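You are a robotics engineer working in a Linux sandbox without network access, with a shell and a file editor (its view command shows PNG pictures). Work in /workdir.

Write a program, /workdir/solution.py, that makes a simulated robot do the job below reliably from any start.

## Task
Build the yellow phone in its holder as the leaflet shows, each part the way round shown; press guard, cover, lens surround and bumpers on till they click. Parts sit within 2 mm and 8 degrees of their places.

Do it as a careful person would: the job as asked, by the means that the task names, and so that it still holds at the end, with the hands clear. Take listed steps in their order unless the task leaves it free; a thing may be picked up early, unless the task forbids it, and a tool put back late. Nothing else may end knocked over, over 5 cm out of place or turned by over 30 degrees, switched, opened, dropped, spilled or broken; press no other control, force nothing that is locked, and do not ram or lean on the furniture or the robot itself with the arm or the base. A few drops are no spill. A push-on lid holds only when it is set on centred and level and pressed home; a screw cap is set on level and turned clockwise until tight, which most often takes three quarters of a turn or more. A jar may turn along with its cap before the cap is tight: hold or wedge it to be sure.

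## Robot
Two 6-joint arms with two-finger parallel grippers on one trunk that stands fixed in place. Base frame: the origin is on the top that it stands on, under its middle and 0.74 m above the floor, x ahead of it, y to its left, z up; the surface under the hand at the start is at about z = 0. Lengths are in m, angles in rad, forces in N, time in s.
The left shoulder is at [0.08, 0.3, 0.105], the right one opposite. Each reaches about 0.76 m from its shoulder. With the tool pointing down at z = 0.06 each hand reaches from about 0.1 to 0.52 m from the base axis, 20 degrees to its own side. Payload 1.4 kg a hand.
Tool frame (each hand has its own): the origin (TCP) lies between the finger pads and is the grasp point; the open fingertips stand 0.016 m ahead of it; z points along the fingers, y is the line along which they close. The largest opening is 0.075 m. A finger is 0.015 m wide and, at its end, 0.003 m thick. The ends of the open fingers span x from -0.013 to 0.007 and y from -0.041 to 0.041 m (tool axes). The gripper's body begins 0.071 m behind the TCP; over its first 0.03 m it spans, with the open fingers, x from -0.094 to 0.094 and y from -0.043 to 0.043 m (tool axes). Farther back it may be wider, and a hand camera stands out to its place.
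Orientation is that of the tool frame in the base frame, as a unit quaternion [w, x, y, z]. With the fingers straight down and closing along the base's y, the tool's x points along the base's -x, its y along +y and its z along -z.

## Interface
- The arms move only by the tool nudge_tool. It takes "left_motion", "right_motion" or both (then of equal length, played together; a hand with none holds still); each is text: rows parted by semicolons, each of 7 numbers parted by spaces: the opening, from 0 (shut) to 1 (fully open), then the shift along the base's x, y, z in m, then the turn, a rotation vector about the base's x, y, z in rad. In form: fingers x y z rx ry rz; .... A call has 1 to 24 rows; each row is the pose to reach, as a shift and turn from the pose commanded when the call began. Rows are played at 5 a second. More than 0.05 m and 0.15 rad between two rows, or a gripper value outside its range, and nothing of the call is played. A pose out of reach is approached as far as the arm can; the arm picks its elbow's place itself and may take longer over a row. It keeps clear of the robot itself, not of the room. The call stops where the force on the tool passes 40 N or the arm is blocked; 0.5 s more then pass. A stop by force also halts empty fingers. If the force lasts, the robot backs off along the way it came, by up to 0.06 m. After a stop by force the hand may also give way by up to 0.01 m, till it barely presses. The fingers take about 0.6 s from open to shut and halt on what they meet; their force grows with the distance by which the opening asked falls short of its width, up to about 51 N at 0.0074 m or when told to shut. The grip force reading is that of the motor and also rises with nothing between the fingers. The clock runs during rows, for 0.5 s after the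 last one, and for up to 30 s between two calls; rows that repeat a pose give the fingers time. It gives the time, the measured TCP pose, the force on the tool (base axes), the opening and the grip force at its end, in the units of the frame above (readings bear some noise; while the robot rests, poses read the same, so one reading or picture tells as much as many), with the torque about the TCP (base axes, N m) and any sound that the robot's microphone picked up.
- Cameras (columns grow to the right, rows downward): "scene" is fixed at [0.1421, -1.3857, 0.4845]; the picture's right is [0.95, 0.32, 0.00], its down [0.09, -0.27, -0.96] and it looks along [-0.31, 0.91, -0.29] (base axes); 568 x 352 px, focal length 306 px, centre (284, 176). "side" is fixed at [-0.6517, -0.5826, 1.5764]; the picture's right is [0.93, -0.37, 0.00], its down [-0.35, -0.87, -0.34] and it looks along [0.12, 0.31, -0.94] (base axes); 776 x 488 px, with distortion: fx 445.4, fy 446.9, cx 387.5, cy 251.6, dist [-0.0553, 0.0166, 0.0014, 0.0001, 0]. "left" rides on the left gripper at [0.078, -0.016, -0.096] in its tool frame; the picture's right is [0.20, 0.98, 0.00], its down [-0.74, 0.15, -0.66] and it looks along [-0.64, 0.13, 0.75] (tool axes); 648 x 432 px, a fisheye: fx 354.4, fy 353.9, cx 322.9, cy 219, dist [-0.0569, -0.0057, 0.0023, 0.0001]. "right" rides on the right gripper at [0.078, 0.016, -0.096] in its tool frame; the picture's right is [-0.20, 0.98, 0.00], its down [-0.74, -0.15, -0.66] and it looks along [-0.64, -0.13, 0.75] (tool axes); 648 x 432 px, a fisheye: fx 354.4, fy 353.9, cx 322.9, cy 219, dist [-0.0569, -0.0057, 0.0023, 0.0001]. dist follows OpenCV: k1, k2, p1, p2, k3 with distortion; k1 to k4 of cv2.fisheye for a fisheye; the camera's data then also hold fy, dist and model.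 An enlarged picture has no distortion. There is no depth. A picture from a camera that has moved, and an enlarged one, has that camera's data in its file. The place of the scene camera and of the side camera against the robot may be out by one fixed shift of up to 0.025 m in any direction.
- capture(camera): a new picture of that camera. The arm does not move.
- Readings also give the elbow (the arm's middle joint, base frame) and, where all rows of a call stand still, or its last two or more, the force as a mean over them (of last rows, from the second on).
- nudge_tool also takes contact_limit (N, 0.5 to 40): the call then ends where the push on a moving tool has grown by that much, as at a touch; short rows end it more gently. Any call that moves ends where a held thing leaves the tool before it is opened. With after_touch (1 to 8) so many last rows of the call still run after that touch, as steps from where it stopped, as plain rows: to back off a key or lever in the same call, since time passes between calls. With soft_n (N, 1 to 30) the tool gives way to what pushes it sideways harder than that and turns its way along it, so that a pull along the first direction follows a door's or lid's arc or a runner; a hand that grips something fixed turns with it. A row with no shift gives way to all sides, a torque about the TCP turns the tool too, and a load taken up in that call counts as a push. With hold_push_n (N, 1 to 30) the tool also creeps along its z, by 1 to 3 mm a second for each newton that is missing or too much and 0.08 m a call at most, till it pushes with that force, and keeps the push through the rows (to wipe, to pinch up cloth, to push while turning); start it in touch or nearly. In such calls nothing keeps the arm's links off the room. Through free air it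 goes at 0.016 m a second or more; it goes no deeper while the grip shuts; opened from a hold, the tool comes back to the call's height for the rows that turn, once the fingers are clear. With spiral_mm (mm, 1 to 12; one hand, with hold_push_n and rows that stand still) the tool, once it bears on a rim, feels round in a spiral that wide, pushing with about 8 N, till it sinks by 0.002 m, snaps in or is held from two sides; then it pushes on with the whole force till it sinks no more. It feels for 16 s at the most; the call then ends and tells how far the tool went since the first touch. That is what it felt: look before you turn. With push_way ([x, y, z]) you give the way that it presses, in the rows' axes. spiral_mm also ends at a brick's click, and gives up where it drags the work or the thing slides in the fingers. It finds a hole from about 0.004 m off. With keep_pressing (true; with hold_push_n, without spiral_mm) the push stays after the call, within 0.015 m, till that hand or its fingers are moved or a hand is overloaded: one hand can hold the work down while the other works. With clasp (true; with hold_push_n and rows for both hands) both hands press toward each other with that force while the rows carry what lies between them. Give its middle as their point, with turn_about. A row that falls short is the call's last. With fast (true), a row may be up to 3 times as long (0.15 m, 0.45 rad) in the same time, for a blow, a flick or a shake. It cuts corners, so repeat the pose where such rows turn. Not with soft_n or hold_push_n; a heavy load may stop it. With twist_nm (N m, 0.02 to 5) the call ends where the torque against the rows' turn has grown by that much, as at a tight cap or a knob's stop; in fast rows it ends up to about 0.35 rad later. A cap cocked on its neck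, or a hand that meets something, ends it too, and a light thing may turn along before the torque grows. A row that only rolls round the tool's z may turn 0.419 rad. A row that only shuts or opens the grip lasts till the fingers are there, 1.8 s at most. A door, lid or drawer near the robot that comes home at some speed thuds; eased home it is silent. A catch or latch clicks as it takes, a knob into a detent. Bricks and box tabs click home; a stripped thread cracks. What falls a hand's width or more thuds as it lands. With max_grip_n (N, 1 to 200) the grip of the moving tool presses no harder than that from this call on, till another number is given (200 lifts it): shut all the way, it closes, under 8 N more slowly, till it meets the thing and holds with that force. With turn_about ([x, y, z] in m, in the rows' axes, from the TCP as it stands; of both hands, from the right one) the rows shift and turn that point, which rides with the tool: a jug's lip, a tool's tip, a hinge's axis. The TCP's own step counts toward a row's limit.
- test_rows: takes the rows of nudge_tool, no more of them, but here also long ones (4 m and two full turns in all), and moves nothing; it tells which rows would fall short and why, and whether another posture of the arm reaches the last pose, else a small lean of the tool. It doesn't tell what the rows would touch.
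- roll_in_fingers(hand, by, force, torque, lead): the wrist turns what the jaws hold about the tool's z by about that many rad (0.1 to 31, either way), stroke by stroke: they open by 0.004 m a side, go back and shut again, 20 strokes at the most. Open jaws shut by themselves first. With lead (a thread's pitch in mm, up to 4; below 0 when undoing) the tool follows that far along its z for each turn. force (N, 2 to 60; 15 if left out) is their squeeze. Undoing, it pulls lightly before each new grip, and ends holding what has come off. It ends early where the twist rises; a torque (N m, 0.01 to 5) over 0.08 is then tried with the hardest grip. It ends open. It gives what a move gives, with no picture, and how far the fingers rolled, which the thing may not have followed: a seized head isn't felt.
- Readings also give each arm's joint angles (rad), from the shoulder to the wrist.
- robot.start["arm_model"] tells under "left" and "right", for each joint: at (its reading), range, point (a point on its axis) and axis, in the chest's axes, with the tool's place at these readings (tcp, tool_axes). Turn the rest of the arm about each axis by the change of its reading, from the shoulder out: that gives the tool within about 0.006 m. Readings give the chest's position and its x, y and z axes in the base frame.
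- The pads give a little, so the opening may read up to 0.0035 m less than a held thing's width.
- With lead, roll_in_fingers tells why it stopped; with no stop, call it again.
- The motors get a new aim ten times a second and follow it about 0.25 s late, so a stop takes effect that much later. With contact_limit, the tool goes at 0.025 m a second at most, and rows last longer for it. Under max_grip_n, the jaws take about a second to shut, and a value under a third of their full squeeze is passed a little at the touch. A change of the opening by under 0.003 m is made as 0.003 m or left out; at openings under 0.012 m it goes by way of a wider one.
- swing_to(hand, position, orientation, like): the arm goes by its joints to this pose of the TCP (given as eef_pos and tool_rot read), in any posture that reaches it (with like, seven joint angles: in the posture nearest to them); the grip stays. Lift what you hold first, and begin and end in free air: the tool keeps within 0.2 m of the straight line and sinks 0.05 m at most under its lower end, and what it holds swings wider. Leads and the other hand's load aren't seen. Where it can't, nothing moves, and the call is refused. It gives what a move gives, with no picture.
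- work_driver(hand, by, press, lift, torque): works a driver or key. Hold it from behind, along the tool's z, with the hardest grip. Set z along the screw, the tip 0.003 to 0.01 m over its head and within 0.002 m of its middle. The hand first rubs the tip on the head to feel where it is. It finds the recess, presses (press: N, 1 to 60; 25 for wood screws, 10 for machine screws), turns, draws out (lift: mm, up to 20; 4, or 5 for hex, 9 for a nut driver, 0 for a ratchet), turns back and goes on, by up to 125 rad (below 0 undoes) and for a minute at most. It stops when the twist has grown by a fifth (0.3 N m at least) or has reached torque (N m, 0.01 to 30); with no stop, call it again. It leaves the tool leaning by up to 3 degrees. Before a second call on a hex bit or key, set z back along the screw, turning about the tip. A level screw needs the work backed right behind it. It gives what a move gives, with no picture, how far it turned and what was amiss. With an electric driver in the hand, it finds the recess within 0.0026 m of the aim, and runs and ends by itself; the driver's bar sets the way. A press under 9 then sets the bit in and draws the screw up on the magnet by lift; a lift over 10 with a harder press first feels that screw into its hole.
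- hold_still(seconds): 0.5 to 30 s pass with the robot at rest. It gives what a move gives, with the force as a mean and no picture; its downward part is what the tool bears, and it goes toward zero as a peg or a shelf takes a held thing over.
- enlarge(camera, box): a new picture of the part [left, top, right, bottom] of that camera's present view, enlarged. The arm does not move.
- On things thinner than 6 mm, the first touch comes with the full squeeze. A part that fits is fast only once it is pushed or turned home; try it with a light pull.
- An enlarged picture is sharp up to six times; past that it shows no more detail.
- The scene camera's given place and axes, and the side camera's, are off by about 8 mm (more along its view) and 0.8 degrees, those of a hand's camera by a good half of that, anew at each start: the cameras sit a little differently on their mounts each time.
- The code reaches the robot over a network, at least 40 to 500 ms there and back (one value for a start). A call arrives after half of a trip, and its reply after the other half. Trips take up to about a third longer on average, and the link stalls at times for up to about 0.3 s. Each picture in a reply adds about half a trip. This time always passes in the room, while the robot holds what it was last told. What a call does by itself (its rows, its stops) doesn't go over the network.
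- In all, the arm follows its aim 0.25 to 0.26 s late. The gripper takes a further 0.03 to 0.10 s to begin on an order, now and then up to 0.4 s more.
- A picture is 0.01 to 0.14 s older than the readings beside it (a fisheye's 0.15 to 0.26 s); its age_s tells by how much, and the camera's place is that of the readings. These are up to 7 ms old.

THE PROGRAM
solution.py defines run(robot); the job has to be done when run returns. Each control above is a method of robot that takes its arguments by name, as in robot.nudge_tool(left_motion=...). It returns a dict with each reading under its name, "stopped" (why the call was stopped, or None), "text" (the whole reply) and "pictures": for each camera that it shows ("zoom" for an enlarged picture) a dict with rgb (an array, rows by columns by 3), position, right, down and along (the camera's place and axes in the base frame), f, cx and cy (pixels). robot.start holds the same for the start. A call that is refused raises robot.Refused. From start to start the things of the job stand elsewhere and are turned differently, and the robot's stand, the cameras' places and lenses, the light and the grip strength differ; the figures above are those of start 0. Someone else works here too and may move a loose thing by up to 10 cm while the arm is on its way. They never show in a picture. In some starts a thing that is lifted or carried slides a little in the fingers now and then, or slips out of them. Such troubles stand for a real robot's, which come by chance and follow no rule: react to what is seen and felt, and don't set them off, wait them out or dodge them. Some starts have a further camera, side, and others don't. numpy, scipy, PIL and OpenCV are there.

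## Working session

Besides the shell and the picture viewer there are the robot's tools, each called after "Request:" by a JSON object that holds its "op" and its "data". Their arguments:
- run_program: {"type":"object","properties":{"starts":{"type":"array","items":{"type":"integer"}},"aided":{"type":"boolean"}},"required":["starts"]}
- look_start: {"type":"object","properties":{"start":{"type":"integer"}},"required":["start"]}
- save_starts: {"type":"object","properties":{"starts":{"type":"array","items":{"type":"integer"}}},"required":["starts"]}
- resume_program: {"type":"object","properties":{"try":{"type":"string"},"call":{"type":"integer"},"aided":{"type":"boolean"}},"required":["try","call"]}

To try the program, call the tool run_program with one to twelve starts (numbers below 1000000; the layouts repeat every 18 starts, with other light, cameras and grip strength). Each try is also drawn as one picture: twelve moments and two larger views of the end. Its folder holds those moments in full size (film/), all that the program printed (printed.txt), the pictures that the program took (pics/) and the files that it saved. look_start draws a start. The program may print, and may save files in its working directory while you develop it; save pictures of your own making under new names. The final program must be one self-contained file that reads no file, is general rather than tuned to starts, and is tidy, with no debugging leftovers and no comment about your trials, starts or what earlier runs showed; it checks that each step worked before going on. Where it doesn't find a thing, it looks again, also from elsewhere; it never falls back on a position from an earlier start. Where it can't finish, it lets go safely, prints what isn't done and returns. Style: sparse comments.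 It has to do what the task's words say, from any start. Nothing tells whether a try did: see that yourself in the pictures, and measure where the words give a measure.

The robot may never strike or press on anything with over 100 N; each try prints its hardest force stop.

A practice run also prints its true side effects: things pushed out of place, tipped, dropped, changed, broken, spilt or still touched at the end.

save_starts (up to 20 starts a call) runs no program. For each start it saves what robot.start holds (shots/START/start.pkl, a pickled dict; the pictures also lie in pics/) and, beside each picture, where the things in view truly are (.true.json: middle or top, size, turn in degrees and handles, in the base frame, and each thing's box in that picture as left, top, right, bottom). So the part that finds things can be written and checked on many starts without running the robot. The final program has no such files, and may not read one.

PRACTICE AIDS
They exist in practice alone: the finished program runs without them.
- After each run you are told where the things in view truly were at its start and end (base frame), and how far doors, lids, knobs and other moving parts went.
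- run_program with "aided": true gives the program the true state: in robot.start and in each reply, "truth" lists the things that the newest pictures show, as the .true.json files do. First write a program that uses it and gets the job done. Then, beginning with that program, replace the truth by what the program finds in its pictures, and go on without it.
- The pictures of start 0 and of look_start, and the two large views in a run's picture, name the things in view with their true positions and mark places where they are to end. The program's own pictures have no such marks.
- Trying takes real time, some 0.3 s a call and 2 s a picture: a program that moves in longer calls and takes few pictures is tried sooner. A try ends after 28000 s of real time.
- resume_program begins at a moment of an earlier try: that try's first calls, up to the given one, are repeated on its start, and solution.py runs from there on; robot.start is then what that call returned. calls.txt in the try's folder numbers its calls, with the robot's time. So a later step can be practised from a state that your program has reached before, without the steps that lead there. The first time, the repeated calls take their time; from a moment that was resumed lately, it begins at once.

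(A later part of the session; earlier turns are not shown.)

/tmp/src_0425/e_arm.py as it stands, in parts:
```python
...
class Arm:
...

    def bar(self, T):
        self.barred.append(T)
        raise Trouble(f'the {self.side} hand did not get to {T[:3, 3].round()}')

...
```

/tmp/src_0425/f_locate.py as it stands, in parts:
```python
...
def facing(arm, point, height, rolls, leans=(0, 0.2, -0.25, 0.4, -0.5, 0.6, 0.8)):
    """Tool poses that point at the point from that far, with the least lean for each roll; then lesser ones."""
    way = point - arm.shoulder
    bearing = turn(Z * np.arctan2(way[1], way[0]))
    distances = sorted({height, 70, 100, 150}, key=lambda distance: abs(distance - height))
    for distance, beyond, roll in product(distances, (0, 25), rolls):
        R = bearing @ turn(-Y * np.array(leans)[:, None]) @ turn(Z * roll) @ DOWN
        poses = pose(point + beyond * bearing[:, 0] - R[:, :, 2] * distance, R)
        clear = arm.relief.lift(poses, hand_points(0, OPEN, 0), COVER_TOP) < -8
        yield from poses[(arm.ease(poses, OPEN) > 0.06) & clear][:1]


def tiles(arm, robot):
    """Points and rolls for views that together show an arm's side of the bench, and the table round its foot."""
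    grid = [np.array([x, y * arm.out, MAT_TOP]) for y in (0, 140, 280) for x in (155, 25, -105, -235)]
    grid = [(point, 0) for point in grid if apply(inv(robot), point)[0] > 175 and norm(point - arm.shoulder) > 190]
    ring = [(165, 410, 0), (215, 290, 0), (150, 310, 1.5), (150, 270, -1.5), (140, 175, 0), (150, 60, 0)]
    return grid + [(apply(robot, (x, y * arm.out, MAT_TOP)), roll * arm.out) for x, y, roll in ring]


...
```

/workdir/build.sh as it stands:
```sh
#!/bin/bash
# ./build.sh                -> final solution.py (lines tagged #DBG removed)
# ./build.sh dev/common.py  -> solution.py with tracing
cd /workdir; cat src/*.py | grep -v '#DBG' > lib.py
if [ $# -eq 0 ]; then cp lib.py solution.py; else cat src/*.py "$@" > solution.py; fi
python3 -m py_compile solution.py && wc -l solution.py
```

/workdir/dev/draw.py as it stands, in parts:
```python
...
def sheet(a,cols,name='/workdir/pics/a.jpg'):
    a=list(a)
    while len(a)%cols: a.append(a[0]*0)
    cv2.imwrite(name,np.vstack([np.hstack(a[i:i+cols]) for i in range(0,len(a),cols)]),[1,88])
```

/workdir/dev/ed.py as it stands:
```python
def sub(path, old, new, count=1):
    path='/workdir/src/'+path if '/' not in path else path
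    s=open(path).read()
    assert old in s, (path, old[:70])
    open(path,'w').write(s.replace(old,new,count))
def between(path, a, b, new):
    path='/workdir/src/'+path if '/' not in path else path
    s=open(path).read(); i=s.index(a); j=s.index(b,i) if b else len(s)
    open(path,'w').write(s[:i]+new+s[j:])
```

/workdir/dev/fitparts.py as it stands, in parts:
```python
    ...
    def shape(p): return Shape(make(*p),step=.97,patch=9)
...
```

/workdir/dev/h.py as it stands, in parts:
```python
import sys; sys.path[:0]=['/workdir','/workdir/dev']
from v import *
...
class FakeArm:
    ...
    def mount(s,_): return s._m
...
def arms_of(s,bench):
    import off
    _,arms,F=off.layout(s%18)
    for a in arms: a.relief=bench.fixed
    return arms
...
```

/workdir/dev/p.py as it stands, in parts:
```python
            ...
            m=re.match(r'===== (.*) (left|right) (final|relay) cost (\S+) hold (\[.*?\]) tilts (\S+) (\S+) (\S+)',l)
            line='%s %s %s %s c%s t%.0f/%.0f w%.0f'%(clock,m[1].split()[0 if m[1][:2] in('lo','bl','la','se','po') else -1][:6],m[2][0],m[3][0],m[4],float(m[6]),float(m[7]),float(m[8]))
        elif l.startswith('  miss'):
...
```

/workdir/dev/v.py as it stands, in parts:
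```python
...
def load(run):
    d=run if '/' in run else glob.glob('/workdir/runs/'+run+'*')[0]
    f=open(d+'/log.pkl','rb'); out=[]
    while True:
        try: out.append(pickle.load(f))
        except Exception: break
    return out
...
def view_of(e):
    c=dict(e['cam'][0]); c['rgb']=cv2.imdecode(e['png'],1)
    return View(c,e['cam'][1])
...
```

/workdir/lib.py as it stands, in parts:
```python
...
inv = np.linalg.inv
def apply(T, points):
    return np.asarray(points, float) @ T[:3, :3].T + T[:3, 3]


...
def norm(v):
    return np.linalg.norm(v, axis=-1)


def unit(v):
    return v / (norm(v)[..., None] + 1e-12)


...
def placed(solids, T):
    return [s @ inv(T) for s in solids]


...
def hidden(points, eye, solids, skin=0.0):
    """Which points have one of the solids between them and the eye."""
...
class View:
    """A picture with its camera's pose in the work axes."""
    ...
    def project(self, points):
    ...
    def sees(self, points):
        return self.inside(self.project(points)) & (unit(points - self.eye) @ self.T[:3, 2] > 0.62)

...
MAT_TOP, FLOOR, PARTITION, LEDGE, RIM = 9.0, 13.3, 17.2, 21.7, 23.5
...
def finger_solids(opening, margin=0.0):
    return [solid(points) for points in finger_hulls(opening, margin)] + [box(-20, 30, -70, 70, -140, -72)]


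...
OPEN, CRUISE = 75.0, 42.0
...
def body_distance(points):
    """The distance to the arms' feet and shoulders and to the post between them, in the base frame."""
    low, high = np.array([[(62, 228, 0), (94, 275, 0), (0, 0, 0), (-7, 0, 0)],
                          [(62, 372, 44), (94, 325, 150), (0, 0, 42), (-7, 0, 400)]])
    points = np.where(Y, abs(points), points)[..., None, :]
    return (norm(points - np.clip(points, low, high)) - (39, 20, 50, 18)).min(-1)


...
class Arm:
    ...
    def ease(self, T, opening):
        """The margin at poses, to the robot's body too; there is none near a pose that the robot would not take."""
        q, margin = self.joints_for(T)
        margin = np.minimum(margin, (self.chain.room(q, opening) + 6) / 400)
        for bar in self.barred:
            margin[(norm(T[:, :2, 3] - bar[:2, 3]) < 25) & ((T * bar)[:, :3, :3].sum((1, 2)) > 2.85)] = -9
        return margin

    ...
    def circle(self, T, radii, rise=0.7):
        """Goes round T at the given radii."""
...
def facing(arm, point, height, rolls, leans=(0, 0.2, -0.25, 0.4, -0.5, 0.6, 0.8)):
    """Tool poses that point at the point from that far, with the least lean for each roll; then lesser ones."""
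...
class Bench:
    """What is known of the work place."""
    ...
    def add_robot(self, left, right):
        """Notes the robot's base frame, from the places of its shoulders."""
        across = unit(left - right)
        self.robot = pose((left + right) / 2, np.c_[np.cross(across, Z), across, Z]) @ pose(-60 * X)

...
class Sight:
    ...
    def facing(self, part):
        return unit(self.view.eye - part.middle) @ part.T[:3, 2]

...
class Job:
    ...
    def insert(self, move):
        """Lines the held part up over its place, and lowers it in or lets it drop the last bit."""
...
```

View /workdir/pics/a.jpg

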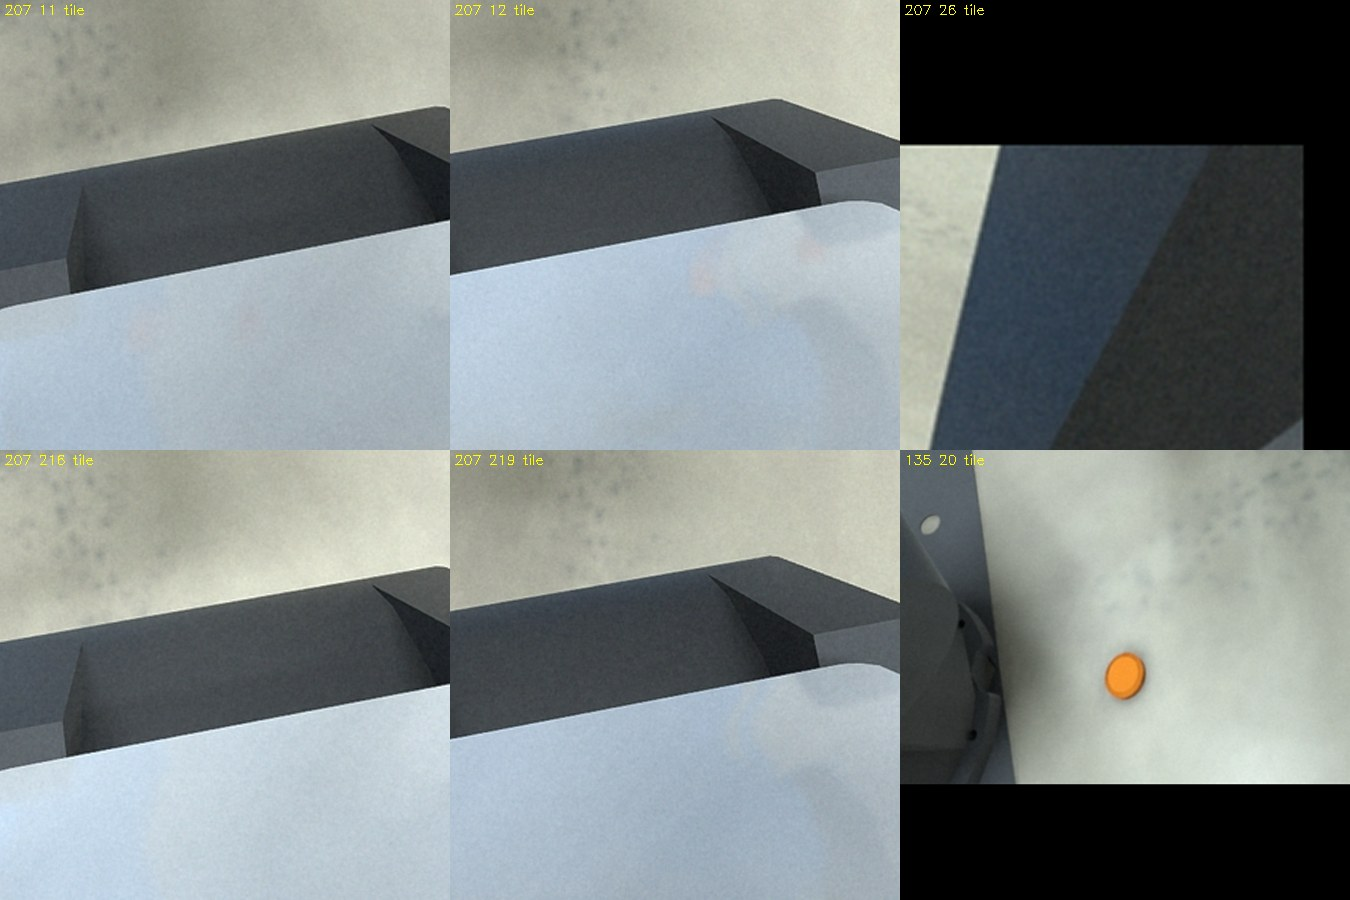

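```bash
cd /workdir; cat > /tmp/t48.py <<'E'
import sys; sys.path[:0]=['/workdir','/workdir/dev']
from h import *
ims=[]
for a in sys.argv[2:]:
    run,idx=a.split(':'); L=load(run)
    for i in idx.split(','):
        e=L[int(i)]; v=view_of(e); im=cv2.resize(v.rgb,(400,400))
        k=400/v.rgb.shape[0]
        for x in range(60,260,20):
            for y in range(-440,441,20):
                p=apply(e['robot'],np.array([x,y,0.]))
                if v.sees(p[None])[0] and body_distance(np.array([x,y,3.]))>5: cv2.circle(im,tuple((v.project(p)*k).astype(int)),2,(255,0,0) if x==120 else (0,160,0),-1)
        T=inv(e['robot'])@e['tool']
        cv2.putText(im,'%s %s %s'%(run[-3:],i,apply(inv(e['robot']),e['P']).round()),(5,15),0,0.45,(255,255,0)); ims.append(im)
        print(run,i,'tool',T[:3,3].round(),'z',T[:3,2],'x',T[:3,0],'eye',apply(inv(e['robot']),v.eye).round())
sheet(ims,int(sys.argv[1]))
E
python3 /tmp/t48.py 4 039_start207:9,10,11,12,13,14,21,22,23,24,25,26
```

```text
039_start207 9 tool [ 145. -389.  156.] z [ 0.14 -0.15 -0.98] x [-0.67  0.71 -0.2 ] eye [  81. -302.  253.]
039_start207 10 tool [ 185. -292.  157.] z [ 0.2   0.02 -0.98] x [-0.98 -0.06 -0.2 ] eye [  78. -285.  254.]
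039_start207 11 tool [ 150. -308.  111.] z [ 0.01  0.01 -1.  ] x [-0.99  0.11 -0.01] eye [  67. -287.  227.]
039_start207 12 tool [ 149. -270.  110.] z [-0.  0. -1.] x [-0.95 -0.31  0.  ] eye [  65. -284.  227.]
039_start207 13 tool [ 108. -222.  146.] z [ 0.22  0.33 -0.92] x [-0.49 -0.78 -0.4 ] eye [  30. -319.  219.]
039_start207 14 tool [137. -88. 152.] z [ 0.07  0.18 -0.98] x [-0.35 -0.92 -0.19] eye [  87. -182.  251.]
039_start207 21 tool [142. 387. 148.] z [ 0.27  0.29 -0.92] x [-0.63 -0.67 -0.39] eye [ 68. 289. 221.]
039_start207 22 tool [181. 291. 150.] z [ 0.39 -0.04 -0.92] x [-0.92  0.07 -0.4 ] eye [ 58. 290. 223.]
039_start207 23 tool [175. 312. 110.] z [ 0.01 -0.   -1.  ] x [-1.   -0.09 -0.01] eye [ 92. 292. 224.]
039_start207 24 tool [174. 261. 109.] z [-0. -0. -1.] x [-0.94  0.34  0.  ] eye [ 92. 278. 225.]
039_start207 25 tool [122. 204. 146.] z [ 0.19 -0.33 -0.92] x [-0.48  0.79 -0.38] eye [ 49. 302. 221.]
039_start207 26 tool [135.  87. 153.] z [ 0.07 -0.17 -0.98] x [-0.34  0.92 -0.18] eye [ 87. 180. 251.]
```

View /workdir/pics/a.jpg

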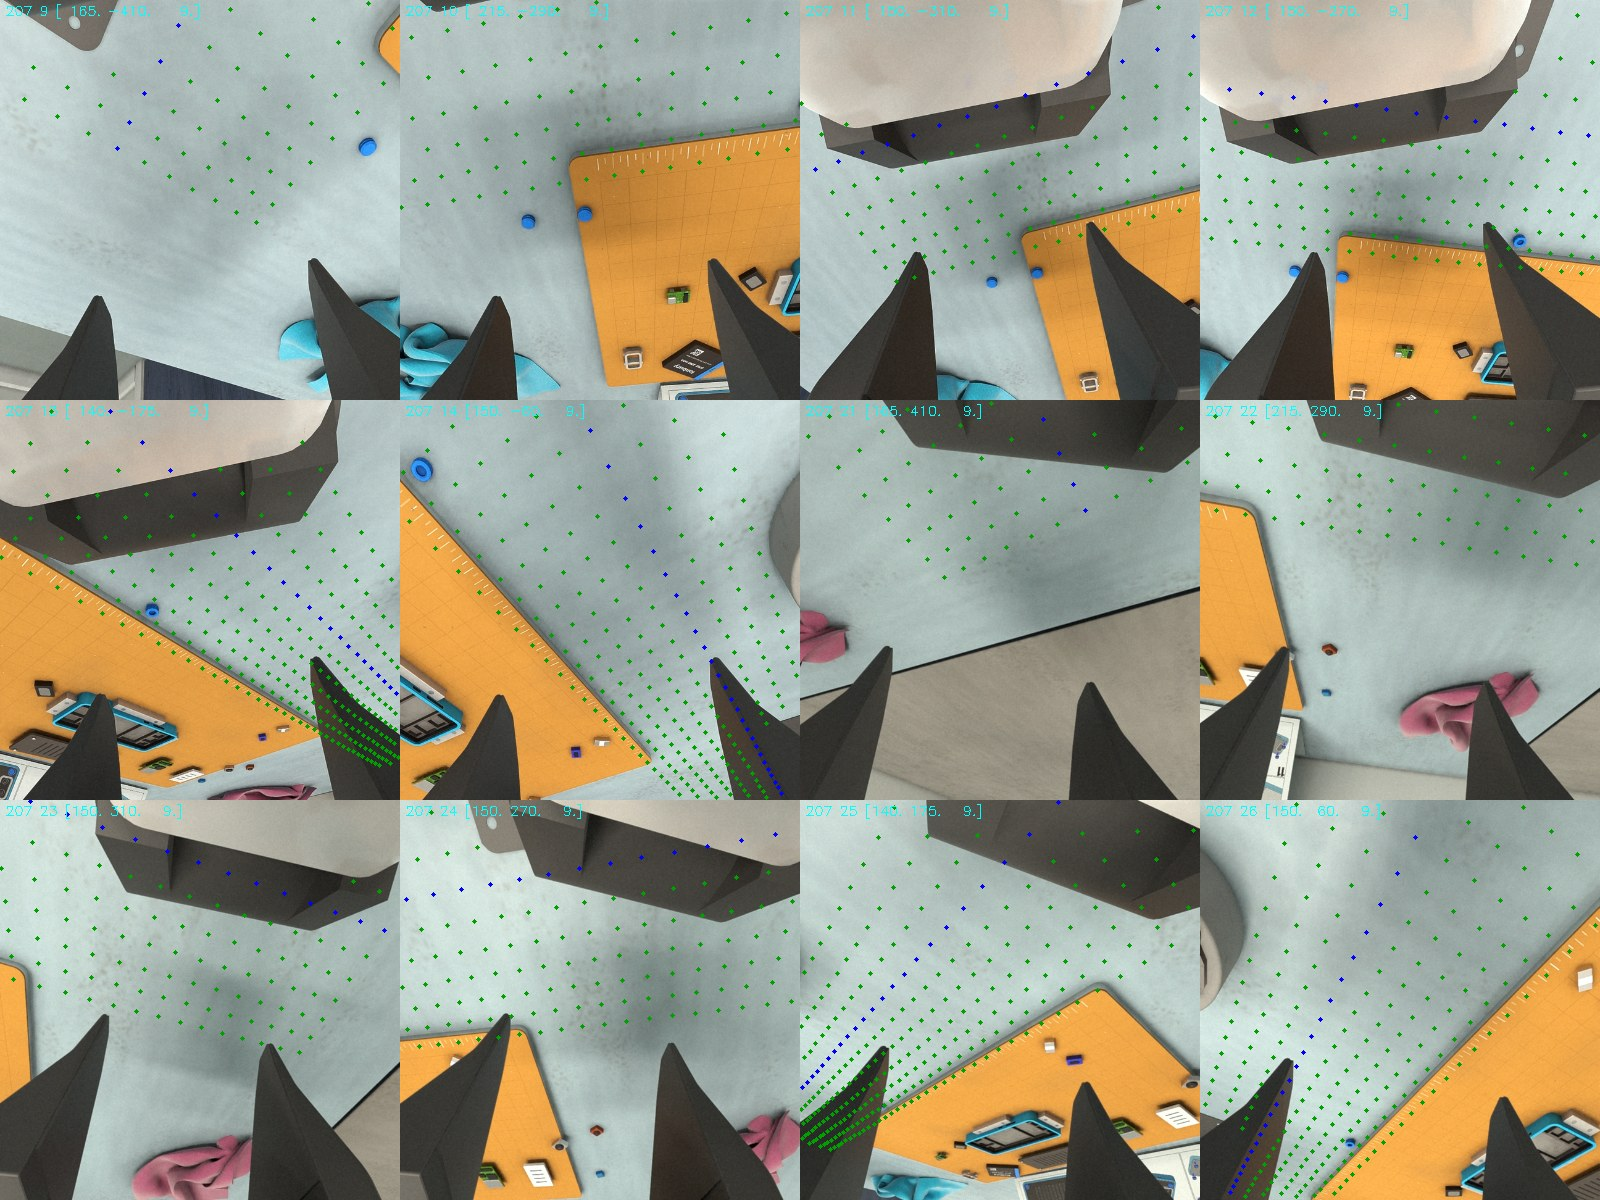

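```bash
cd /workdir; cat > /tmp/t49.py <<'E'
import sys; sys.path[:0]=['/workdir','/workdir/dev']
from h import *
b=Bench(); arms=arms_of(9,b); b.add_robot(*(a.shoulder for a in arms))
G=np.stack(np.mgrid[60:260:8,-460:461:8,3:4],-1)[:,:,0].astype(float)
def cover(arm,point,roll,verbose=False):
    rolls=(roll,0.7*roll,0) if roll else (0,1.3,-1.3)
    T=next(facing(arm,point,150,rolls),None)
    if T is None: return np.zeros(G.shape[:2],bool),None
    cam=T@arm.mount(arm.errors); whole=View(arm.lens,cam); size=np.array([648,432])
    half=np.clip(110*whole.f[0]/norm(point-whole.eye),54,200); mid=np.clip(whole.project(point),half,size-half)
    P=apply(b.robot,G); uv=whole.project(P)
    ok=(abs(uv-mid)<half-12).all(-1)&(unit(P-whole.eye)@cam[:3,2]>0.3)&(abs(P-point)[...,:2]<165).all(-1)
    ok&=~hidden(P.reshape(-1,3),whole.eye,placed(finger_solids(OPEN,3),T)).reshape(ok.shape)
    eye=apply(inv(b.robot),whole.eye); rays=G+(eye-G)*np.linspace(0.05,0.9,30)[:,None,None,None]
    r=np.hypot(rays[...,0]-70,abs(rays[...,1])-300)
    ok&=~(((r<52)&(rays[...,2]<150))|(body_distance(rays)<-3)&(rays[...,2]<50)).any(0)
    R=inv(b.robot)@T
    return ok,(R[:3,3].round(),R[:3,2].round(2),eye.round(),round(float(arm.ease(T[None],OPEN)[0]),2))
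if __name__=='__main__':
    arm=arms[1]; want=(body_distance(G)>8)&(G[...,0]<150)&(abs(G[...,1]+300)<90)
    for x in (170,185,200,215):
        for y in (250,280,310,340):
            for roll in (-1.9,-1.5,1.5,1.9):
                ok,d=cover(arm,apply(b.robot,(x,-y,MAT_TOP)),-roll)
                print(x,y,roll,'%.2f'%ok[want].mean(),*(d or ()))
E
python3 /tmp/t49.py
```

```text
170 250 -1.9 0.29 [ 170. -250.  109.] [ 0.  0. -1.] [  92. -267.  223.] 0.11
170 250 -1.5 0.29 [ 170. -250.  109.] [ 0.  0. -1.] [  92. -267.  223.] 0.11
170 250 1.5 0.81 [ 170. -250.  109.] [ 0.  0. -1.] [ 117. -191.  223.] 0.06
170 250 1.9 0.29 [ 170. -250.  109.] [ 0.  0. -1.] [  92. -267.  223.] 0.11
170 280 -1.9 0.13 [ 170. -280.  109.] [ 0.  0. -1.] [  90. -278.  223.] 0.11
170 280 -1.5 0.13 [ 170. -280.  109.] [ 0.  0. -1.] [  90. -278.  223.] 0.11
170 280 1.5 0.13 [ 170. -280.  109.] [ 0.  0. -1.] [  90. -278.  223.] 0.11
170 280 1.9 0.13 [ 170. -280.  109.] [ 0.  0. -1.] [  90. -278.  223.] 0.11
170 310 -1.9 0.05 [ 170. -310.  109.] [ 0.  0. -1.] [  94. -286.  223.] 0.11
170 310 -1.5 0.05 [ 170. -310.  109.] [ 0.  0. -1.] [  94. -286.  223.] 0.11
170 310 1.5 0.05 [ 170. -310.  109.] [ 0.  0. -1.] [  94. -286.  223.] 0.11
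170 310 1.9 0.05 [ 170. -310.  109.] [ 0.  0. -1.] [  94. -286.  223.] 0.11
170 340 -1.9 0.04 [ 170. -340.  109.] [ 0.  0. -1.] [ 103. -298.  223.] 0.11
170 340 -1.5 0.04 [ 170. -340.  109.] [ 0.  0. -1.] [ 103. -298.  223.] 0.11
170 340 1.5 0.04 [ 170. -340.  109.] [ 0.  0. -1.] [ 103. -298.  223.] 0.11
170 340 1.9 0.04 [ 170. -340.  109.] [ 0.  0. -1.] [ 103. -298.  223.] 0.11
185 250 -1.9 0.00 [ 181. -252.  156.] [ 0.18  0.07 -0.98] [  83. -273.  252.] 0.06
185 250 -1.5 0.00 [ 181. -252.  156.] [ 0.18  0.07 -0.98] [  83. -273.  252.] 0.06
185 250 1.5 0.00 [ 181. -252.  156.] [ 0.18  0.07 -0.98] [  83. -273.  252.] 0.06
185 250 1.9 0.00 [ 181. -252.  156.] [ 0.18  0.07 -0.98] [  83. -273.  252.] 0.06
185 280 -1.9 0.00 [ 152. -285.  147.] [ 0.38  0.06 -0.92] [  35. -287.  221.] 0.07
185 280 -1.5 0.00 [ 152. -285.  147.] [ 0.38  0.06 -0.92] [  35. -287.  221.] 0.07
185 280 1.5 0.00 [ 152. -285.  147.] [ 0.38  0.06 -0.92] [  35. -287.  221.] 0.07
185 280 1.9 0.00 [ 152. -285.  147.] [ 0.38  0.06 -0.92] [  35. -287.  221.] 0.07
185 310 -1.9 0.00 [ 152. -307.  147.] [ 0.39 -0.03 -0.92] [  37. -282.  221.] 0.07
185 310 -1.5 0.00 [ 152. -307.  147.] [ 0.39 -0.03 -0.92] [  37. -282.  221.] 0.07
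185 310 1.5 0.00 [ 152. -307.  147.] [ 0.39 -0.03 -0.92] [  37. -282.  221.] 0.07
185 310 1.9 0.00 [ 152. -307.  147.] [ 0.39 -0.03 -0.92] [  37. -282.  221.] 0.07
185 340 -1.9 0.00 [ 153. -330.  147.] [ 0.37 -0.12 -0.92] [  48. -279.  221.] 0.09
185 340 -1.5 0.00 [ 153. -330.  147.] [ 0.37 -0.12 -0.92] [  48. -279.  221.] 0.09
185 340 1.5 0.00 [ 153. -330.  147.] [ 0.37 -0.12 -0.92] [  48. -279.  221.] 0.09
185 340 1.9 0.00 [ 153. -330.  147.] [ 0.37 -0.12 -0.92] [  48. -279.  221.] 0.09
200 250 -1.9 0.00 [ 145. -270.  147.] [ 0.37  0.13 -0.92] [  30. -293.  221.] 0.06
200 250 -1.5 0.00 [ 145. -270.  147.] [ 0.37  0.13 -0.92] [  30. -293.  221.] 0.06
200 250 1.5 0.00 [ 145. -270.  147.] [ 0.37  0.13 -0.92] [  30. -293.  221.] 0.06
200 250 1.9 0.00 [ 145. -270.  147.] [ 0.37  0.13 -0.92] [  30. -293.  221.] 0.06
200 280 -1.9 0.00 [ 195. -281.  156.] [ 0.2   0.03 -0.98] [  95. -278.  252.] 0.08
200 280 -1.5 0.00 [ 195. -281.  156.] [ 0.2   0.03 -0.98] [  95. -278.  252.] 0.08
200 280 1.5 0.00 [ 195. -281.  156.] [ 0.2   0.03 -0.98] [  95. -278.  252.] 0.08
200 280 1.9 0.00 [ 195. -281.  156.] [ 0.2   0.03 -0.98] [  95. -278.  252.] 0.08
200 310 -1.9 0.02 [ 195. -310.  156.] [ 0.2  -0.01 -0.98] [  98. -286.  252.] 0.07
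200 310 -1.5 0.02 [ 195. -310.  156.] [ 0.2  -0.01 -0.98] [  98. -286.  252.] 0.07
200 310 1.5 0.02 [ 195. -310.  156.] [ 0.2  -0.01 -0.98] [  98. -286.  252.] 0.07
200 310 1.9 0.02 [ 195. -310.  156.] [ 0.2  -0.01 -0.98] [  98. -286.  252.] 0.07
200 340 -1.9 0.02 [ 195. -339.  156.] [ 0.19 -0.05 -0.98] [ 105. -296.  252.] 0.08
200 340 -1.5 0.02 [ 195. -339.  156.] [ 0.19 -0.05 -0.98] [ 105. -296.  252.] 0.08
200 340 1.5 0.02 [ 195. -339.  156.] [ 0.19 -0.05 -0.98] [ 105. -296.  252.] 0.08
200 340 1.9 0.02 [ 195. -339.  156.] [ 0.19 -0.05 -0.98] [ 105. -296.  252.] 0.08
215 250 -1.9 0.00 [ 187. -259.  156.] [ 0.19  0.06 -0.98] [  87. -274.  252.] 0.07
215 250 -1.5 0.00 [ 187. -259.  156.] [ 0.19  0.06 -0.98] [  87. -274.  252.] 0.07
215 250 1.5 0.00 [ 187. -259.  156.] [ 0.19  0.06 -0.98] [  87. -274.  252.] 0.07
215 250 1.9 0.00 [ 187. -259.  156.] [ 0.19  0.06 -0.98] [  87. -274.  252.] 0.07
215 280 -1.9 0.00 [ 157. -287.  147.] [ 0.39  0.05 -0.92] [  40. -286.  221.] 0.09
215 280 -1.5 0.00 [ 157. -287.  147.] [ 0.39  0.05 -0.92] [  40. -286.  221.] 0.09
215 280 1.5 0.00 [ 157. -287.  147.] [ 0.39  0.05 -0.92] [  40. -286.  221.] 0.09
215 280 1.9 0.00 [ 157. -287.  147.] [ 0.39  0.05 -0.92] [  40. -286.  221.] 0.09
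215 310 -1.9 0.00 [ 157. -306.  147.] [ 0.39 -0.03 -0.92] [  42. -282.  221.] 0.08
215 310 -1.5 0.00 [ 157. -306.  147.] [ 0.39 -0.03 -0.92] [  42. -282.  221.] 0.08
215 310 1.5 0.00 [ 157. -306.  147.] [ 0.39 -0.03 -0.92] [  42. -282.  221.] 0.08
215 310 1.9 0.00 [ 157. -306.  147.] [ 0.39 -0.03 -0.92] [  42. -282.  221.] 0.08
215 340 -1.9 0.06 [ 186. -333.  156.] [ 0.19 -0.05 -0.98] [  95. -292.  252.] 0.06
215 340 -1.5 0.06 [ 186. -333.  156.] [ 0.19 -0.05 -0.98] [  95. -292.  252.] 0.06
215 340 1.5 0.06 [ 186. -333.  156.] [ 0.19 -0.05 -0.98] [  95. -292.  252.] 0.06
215 340 1.9 0.06 [ 186. -333.  156.] [ 0.19 -0.05 -0.98] [  95. -292.  252.] 0.06
```

```bash
cd /workdir; cat > /tmp/ed3.py <<'E'
import sys; sys.path.insert(0,'/workdir/dev')
from ed import *
sub('e_arm.py','''    def bar(self, T):''','''    def unhidden(self, T, point):
        """From which of these poses the robot's own body does not hide a point."""
        rays = point + ((T @ self.lens_pose)[:, :3, 3] - point) * np.linspace(0, 1, 12)[:, None, None]
        room = body_distance(apply(inv(self.base), rays) - self.errors[12:])
        return room.min(0) > np.minimum(room[0] - 5, 3)

    def bar(self, T):''')
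sub('f_locate.py','product(distances, (0, 25), rolls)','product(distances, (0, 25, 60), rolls)')
sub('f_locate.py','> 0.06) & clear][:1]','> 0.06) & clear & arm.unhidden(poses, point)][:1]')
E
python3 /tmp/ed3.py; ./build.sh; cat > /tmp/t50.py <<'E'
import sys; sys.path[:0]=['/workdir','/workdir/dev','/tmp']
from t49 import *
for arm in arms:
    want=(body_distance(G)>8)&(G[...,0]<150)&(abs(G[...,1]-300*arm.out)<90)
    for x in (125,140,):
        for y in (240,270,300,330,360):
            for roll in (-1.5,1.5):
                ok,d=cover(arm,apply(b.robot,(x,y*arm.out,MAT_TOP)),roll*arm.out)
                print(arm.side,x,y,roll,'%.2f'%ok[want].mean(),*(d or ()))
E
python3 /tmp/t50.py
```

```text
2319 solution.py
left 125 240 -1.5 0.42 [169. 199. 109.] [ 0.  0. -1.] [206. 270. 222.] 0.09
left 125 240 1.5 0.75 [169. 199. 109.] [ 0.  0. -1.] [123. 135. 222.] 0.09
left 125 270 -1.5 0.44 [179. 245. 109.] [ 0.  0. -1.] [157. 321. 222.] 0.07
left 125 270 1.5 0.87 [179. 245. 109.] [ 0.  0. -1.] [125. 187. 222.] 0.09
left 125 300 -1.5 0.62 [185. 300. 109.] [ 0.  0. -1.] [133. 360. 222.] 0.07
left 125 300 1.5 0.70 [185. 300. 109.] [ 0.  0. -1.] [160. 225. 222.] 0.07
left 125 330 -1.5 0.66 [179. 355. 109.] [ 0.  0. -1.] [107. 388. 222.] 0.09
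left 125 330 1.5 0.53 [179. 355. 109.] [ 0.  0. -1.] [188. 276. 222.] 0.07
left 125 360 -1.5 0.80 [169. 401. 109.] [ 0.  0. -1.] [102. 443. 222.] 0.09
left 125 360 1.5 0.81 [169. 401. 109.] [ 0.  0. -1.] [230. 350. 222.] 0.09
left 140 240 -1.5 0.41 [160. 225. 109.] [ 0.  0. -1.] [154. 304. 222.] 0.06
left 140 240 1.5 0.74 [160. 225. 109.] [ 0.  0. -1.] [ 95. 180. 222.] 0.06
left 140 270 -1.5 0.54 [196. 249. 109.] [ 0.  0. -1.] [203. 328. 222.] 0.09
left 140 270 1.5 0.72 [196. 249. 109.] [ 0.  0. -1.] [178. 172. 222.] 0.09
left 140 300 -1.5 0.57 [200. 300. 109.] [ 0.  0. -1.] [179. 377. 222.] 0.09
left 140 300 1.5 0.77 [200. 300. 109.] [ 0.  0. -1.] [210. 221. 222.] 0.09
left 140 330 -1.5 0.81 [196. 351. 109.] [ 0.  0. -1.] [150. 416. 222.] 0.09
left 140 330 1.5 0.80 [196. 351. 109.] [ 0.  0. -1.] [233. 281. 222.] 0.09
left 140 360 -1.5 0.55 [160. 375. 109.] [ 0.  0. -1.] [ 82. 392. 222.] 0.06
left 140 360 1.5 0.46 [160. 375. 109.] [ 0.  0. -1.] [185. 299. 222.] 0.06
right 125 240 -1.5 0.41 [ 169. -199.  109.] [ 0.  0. -1.] [ 205. -270.  223.] 0.09
right 125 240 1.5 0.72 [ 169. -199.  109.] [ 0.  0. -1.] [ 124. -134.  223.] 0.09
right 125 270 -1.5 0.44 [ 179. -245.  109.] [ 0.  0. -1.] [ 156. -321.  223.] 0.07
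right 125 270 1.5 0.87 [ 179. -245.  109.] [ 0.  0. -1.] [ 126. -186.  223.] 0.09
right 125 300 -1.5 0.62 [ 185. -300.  109.] [ 0.  0. -1.] [ 132. -359.  223.] 0.07
right 125 300 1.5 0.68 [ 185. -300.  109.] [ 0.  0. -1.] [ 161. -224.  223.] 0.07
right 125 330 -1.5 0.65 [ 179. -355.  109.] [ 0.  0. -1.] [ 106. -387.  223.] 0.09
right 125 330 1.5 0.53 [ 179. -355.  109.] [ 0.  0. -1.] [ 189. -276.  223.] 0.07
right 125 360 -1.5 0.79 [ 169. -401.  109.] [ 0.  0. -1.] [ 101. -442.  223.] 0.09
right 125 360 1.5 0.81 [ 169. -401.  109.] [ 0.  0. -1.] [ 231. -350.  223.] 0.09
right 140 240 -1.5 0.41 [ 160. -225.  109.] [ 0.  0. -1.] [ 153. -304.  223.] 0.06
right 140 240 1.5 0.74 [ 160. -225.  109.] [ 0.  0. -1.] [  95. -179.  223.] 0.06
right 140 270 -1.5 0.53 [ 196. -249.  109.] [ 0.  0. -1.] [ 202. -328.  223.] 0.09
right 140 270 1.5 0.72 [ 196. -249.  109.] [ 0.  0. -1.] [ 179. -171.  223.] 0.09
right 140 300 -1.5 0.57 [ 200. -300.  109.] [ 0.  0. -1.] [ 178. -376.  223.] 0.09
right 140 300 1.5 0.78 [ 200. -300.  109.] [ 0.  0. -1.] [ 211. -221.  223.] 0.09
right 140 330 -1.5 0.80 [ 196. -351.  109.] [ 0.  0. -1.] [ 149. -415.  223.] 0.09
right 140 330 1.5 0.80 [ 196. -351.  109.] [ 0.  0. -1.] [ 234. -281.  223.] 0.09
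right 140 360 -1.5 0.55 [ 160. -375.  109.] [ 0.  0. -1.] [  82. -390.  223.] 0.06
right 140 360 1.5 0.46 [ 160. -375.  109.] [ 0.  0. -1.] [ 186. -300.  223.] 0.06
```

```bash
cd /workdir; python3 - <<'E'
import sys; sys.path.insert(0,'/workdir/dev')
from ed import *
sub('f_locate.py','(150, 310, 1.5), (150, 270, -1.5), (140, 175, 0)','(130, 345, -1.5), (125, 270, 1.5), (140, 175, 0)')
E
./build.sh; cat > /tmp/t51.py <<'E'
import sys; sys.path[:0]=['/workdir','/workdir/dev','/tmp']
import t49
from h import *
for s in (9,10,8):
    b=t49.b=Bench(); arms=arms_of(s,b); b.add_robot(*(a.shoulder for a in arms))
    G=t49.G=np.stack(np.mgrid[64:600:(14 if s==9 else 20),-420:421:10,3:4],-1)[:,:,0].astype(float)
    n=np.zeros(G.shape[:2],int); done=[]
    for arm in arms[::-1]:
        for p,r in tiles(arm,b.robot):
            if not any(norm(p-q)<1 for q in done):
                ok,d=t49.cover(arm,p,r); n+=ok
                if d: done.append(p)
    print(s,b.robot[:3,3].round(),len(done))
    for row,g in zip(n,G):
        if apply(b.robot,g[0])[0]<205: print('%3d'%g[0,0],''.join('#' if body_distance(q)<4 else str(min(v,9)) if v else '.' for v,q in zip(row,g)))
E
python3 /tmp/t51.py
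```

```text
2319 solution.py
9 [-370.   60.    0.] 27
 64 .#######################....11111...1111122211111...1111.....#######################.
 78 .#######################.....111111212222222222212111111.....#######################.
 92 ..#####################.......1112333322222222333332111.......#####################..
106 1....111#########11...........1111223333322233333221111...........11#########111....1
120 221222111111.1111111..........111222233333233333222211...........1111111.111111122122
134 222222222222222222222..........12223333322222333332221..........222222222222222222222
148 3332222222222222222111.........23333333222222233333332.........1112222222222222222333
162 333322222222211111111111......1233333333322233333333321......111111111112222222223333
176 222232212222211111111111.....122333333344423444333333221.....111111111112222212232222
190 23343323333332111111111....1113233333344443544444333322111....11111111223333332333222
204 233444533333333332222211..122332333344444545554444333223221..112222233333333333333221
218 2244455544333333333211221111133333344444554555544444322311111222333333333333344433311
232 2235555554444444444332221111223344444455554555555444433221111223334444444443444444211
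246 2444555544445555553333221112222354444555554555555554423322111223333444444443344443331
260 3444455444445555544332221122233345455555554555555555433333321222333344444443334433332
274 3444434444445555444322222233333344544455554555555433333333333222233334444443333233332
288 3334333444445544444222332233333344444445554555555333433333334332223333344443332223222
302 3322222222223333333222233223333344443555432345554434433333333322222222222221111111122
316 3322222222223333332222222111222222223222233432222223222222212222222222222221111111112
330 3333322222223333332222222111222211222323334443332233212222212222222222222221111111111
344 3333333322222333332211122222233321223333344444333332211333222111222222233321111111111
358 2223333333333444443332223222223323333333444444433333323333222222333333333321111111...
372 2223333333334555544332222222234443433334444444443333334443322222333333333331111111...
386 222222222222233443322222223333344344334444444444433333443333322222222222222..........
400 2222222222222333433222222233333344443444444444444433444433333222222222212221.........
414 2222222222223332333222222233333344445444444444444444444333333222222222211121.........
428 2222222222223322223222222223333334544444444444444334444333332222222222111121.........
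442 1111111111112222222111111112222222311111222222211111222222221111111111111111.........
456 1222211111122222221111111112222222221112234442221111222222221111111111111111.........
470 2222222211122333321111111111223311221233344443333311222222221111111122222111.........
484 22222222222333333322222222223334222333333444443333333223443222222222222222111........
498 22222222222334444432222222334444322233334444444333332234444332222222222222111........
512 22222222223333334432222222334444422333344444444433333234444332222222222222211........
526 222222222233422334322222223334444233334444444444433332344443322222222222211111.......
540 222222222233322334322222222334444433344444444444443333344443222222222222211.11.......
554 2222222222333223333222222223344333333444444444444443323344432222222222221111.1.......
568 1111111111122222222111111112222222212222222222222222222222222111111111111111.........
10 [-270.   60.    0.] 22
 64 .#######################....11111...1111122211111...11111....#######################.
 84 ..#####################......11111133222222222223311111.......#####################..
104 1...#################.........1111233333322233333321111.........#################...1
124 221222222222222222221111.......12222233333233333222221.......111122222222222222222122
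144 2332222222222222222211.........23333333322222333333332.........1122222222222222222332
164 333322222222211111111111.....112333333333222333333333211.....111111111112222222223333
184 222233223322221111111111....11223333333333233333333332211....111111111122233322332222
204 122333433333333332222211...1112233333333442344333333322111...112222233333333334333221
224 123454444333333333331111.....232333333444435444443333222.....111133333333333444443211
244 2444555543333333332222121112222333344444454555444444311222111233222333333333344443321
264 3444454444445544333332221222222243444445554555555443323222221223333334444443333433332
284 3344333444445554444222332222233343344555554555555543323333323332233333444443332223332
304 3322222222223333333222233233333344344555432445554444433333334322222222222221111111122
324 2222222222223333333222222112222222211112222222221111222222222222222222222221111111111
344 2322222222223333332211122112222222221222223422222212222222222211222222222221111111111
364 2223332222223333332221111111222311133233334443332223322222211111222222222221111111...
384 2222222222222333332222222222233332333333344444433343321333222222222222222211.........
404 2222222222224444443222222233334443333334444444443333324444333222222222222221.........
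424 2222222222224333433222222233333443433344444444444433334443333222222222222221.........
444 2222222222223322233222222223333444443444444444444443444433333222222222211121.........
464 1111111111112222222111111112222222222222222222222222222222221111111111111111.........
8 [-320.  -90.    0.] 25
 64 .#######################.....1111...1111122211111...11111....#######################.
 84 ..#####################.......11111332222222222233111111......#####################..
104 1...#################.........1111233333322233333321111.........#################...1
124 221222222222222222221111.......12222233444333333222332211....111122222222222222222122
144 2332222222222222222211.....1111233333444333334333344431111111111122222222222222222332
164 3333222222222111111111121111112343334444443344444544433111111222222211112222222223333
184 2222332233222211112222221111223344444444443444445555533221111221111111122223322332222
204 1223333333333444433333221112223355554444443444555544433322111223332233333333334333221
224 1123444443333444444422221111144455555444443445555554433321111222244433333333444443211
244 1233444433333344443333221113333355555554443555555555543222111223333433333333344443331
264 2333333333333344333332221222333344544444455655555554543333221222333323333333333433333
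284 2233222333333333333222332222234454444455554566555555543333333432223322333333332224433
304 2211111111111223333333344333333454455655432345665555543344445544433322222221122222233
324 1111111111111223333333333222222334333333222222334433332333334444444422223333222222222
344 1111111111111222333332223223333333433333222333333344332333334433444423333333222222222
364 ...1111111111222333322222223333333343333133333333333443322233333443323333333222222111
384 .............111111111111111222222222111112222222111112332222222222211222222211111111
404 .............111111111111111122222222111122332222221233333322222222211222222211111122
424 .............121111111111122233331112322222233322333433243333322222212233332211222222
444 .............122222222222222334444222222222234443333432334444444333322233343332222222
464 .............222222222222223334444322222233333444433332344444444444323344433332222222
484 ............1221122222222222333444432222233333344443332344444444444423334322233222222
504 ............1211112222222222333344422222223333334444433444444444444423333222223222222
524 ............1111111111111111222222221111111222222222222222222222222211222222211111111
```

```bash
cd /workdir; sed -i 's/for s in (9,10,8)/for s in (9,)/; s/<205/<-130/' /tmp/t51.py; for r in "(130, 175, 1.5)" "(130, 175, -1.5)" "(120, 185, 1.5), (150, 150, -1.5)"; do sed -i -E "s/\(125, 270, 1.5\), .*, \(150, 60, 0\)/(125, 270, 1.5), $r, (150, 60, 0)/" src/f_locate.py; ./build.sh >/dev/null; echo $r; python3 /tmp/t51.py; done
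```

```text
(130, 175, 1.5)
9 [-370.   60.    0.] 27
 64 .#######################...11111111.1111122211111.11111111...#######################.
 78 .#######################..111111111222222222222222111111111..#######################.
 92 ..#####################..11111111233333322222333333211111111..#####################..
106 1....111#########11.....1111111111223333332333333221111111111.....11#########111....1
120 221222111111.1111111...111111111122223332222233322221111111111...1111111.111111122122
134 2222222222222222222221111111111122233332222222333322211111111111222222222222222222222
148 3332222222222222222122111111111233333333322233333333321111111112212222222222222222333
162 3333222222222111112222221111112233333333332333333333322111111222222111112222222223333
176 2222322122222111122222221111122233333334442344433333322211111222222211112222212232222
190 2334332333333211122222211112223233333344443544444333322222111122222211223333332333222
204 2334445333333333323333221123333233334444454555444433322333211223333233333333333333221
218 2244455544333333333322332222233333344444554555544444322322222333443333333333344433311
232 2235555554444444444343332222223344444455554555555444433222222334434444444443444444211
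(130, 175, -1.5)
9 [-370.   60.    0.] 27
 64 .#######################...1111111112222232322222111111111...#######################.
 78 .#######################..1111111112233333233333221111111111.#######################.
 92 ..#####################.1111111112333333332333333332111111111.#####################..
106 1....111#########11...11111111111122333333233333322111111111111...11#########111....1
120 221222111111.1111111.1111111111112222333332333332222111111111111.1111111.111111122122
134 2222222222222222222221111111111122233333332333333322211111111111222222222222222222222
148 3332222222222222222111111111111233333333332333333333321111111111112222222222222222333
162 3333222222222111111111121111112233333333332333333333322111111211111111112222222223333
176 2222322122222111111111121111122233333334442344433333322211111211111111112222212232222
190 23343323333332111111111.1112223233333344443544444333322222111.11111111223333332333222
204 2334445333333333322222111123333233334444454555444433322333211112222233333333333333221
218 2244455544333333333211221222233333344444554555544444322322221222333333333333344433311
232 2235555554444444444332221222223344444455554555555444433222221223334444444443444444211
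(120, 185, 1.5), (150, 150, -1.5)
9 [-370.   60.    0.] 29
 64 .#######################1111222222223322244422233222222221111#######################.
 78 .#######################1111122222233444444444443322222211111#######################.
 92 ..#####################111111222234444444444444444432222111111#####################..
106 1....111#########11..1111111112222334444444444444332222111111111..11#########111....1
120 221222111111.1111111.1111111112223333444444444443333222111111111.1111111.111111122122
134 222222222222222222222.11111111223334444444444444443332211111111.222222222222222222222
148 3332222222222222222111111111112344444444444444444444432111111111112222222222222222333
162 3333222222222111111111121111113344444444444444444444433111111211111111112222222223333
176 2222322122222111111111121111133344444445554455544444433211111211111111112222212232222
190 23343323333332111111111.1112234344444455555655555444433322111.11111111223333332333222
204 2334445333333333322222111123444344445555555566555544433443211112222233333333333333221
218 2244455544333333333211221222344444455555666566655555433432221222333333333333344433311
232 2235555554444444444332221223334455555566666666666555544333221223334444444443444444211
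```

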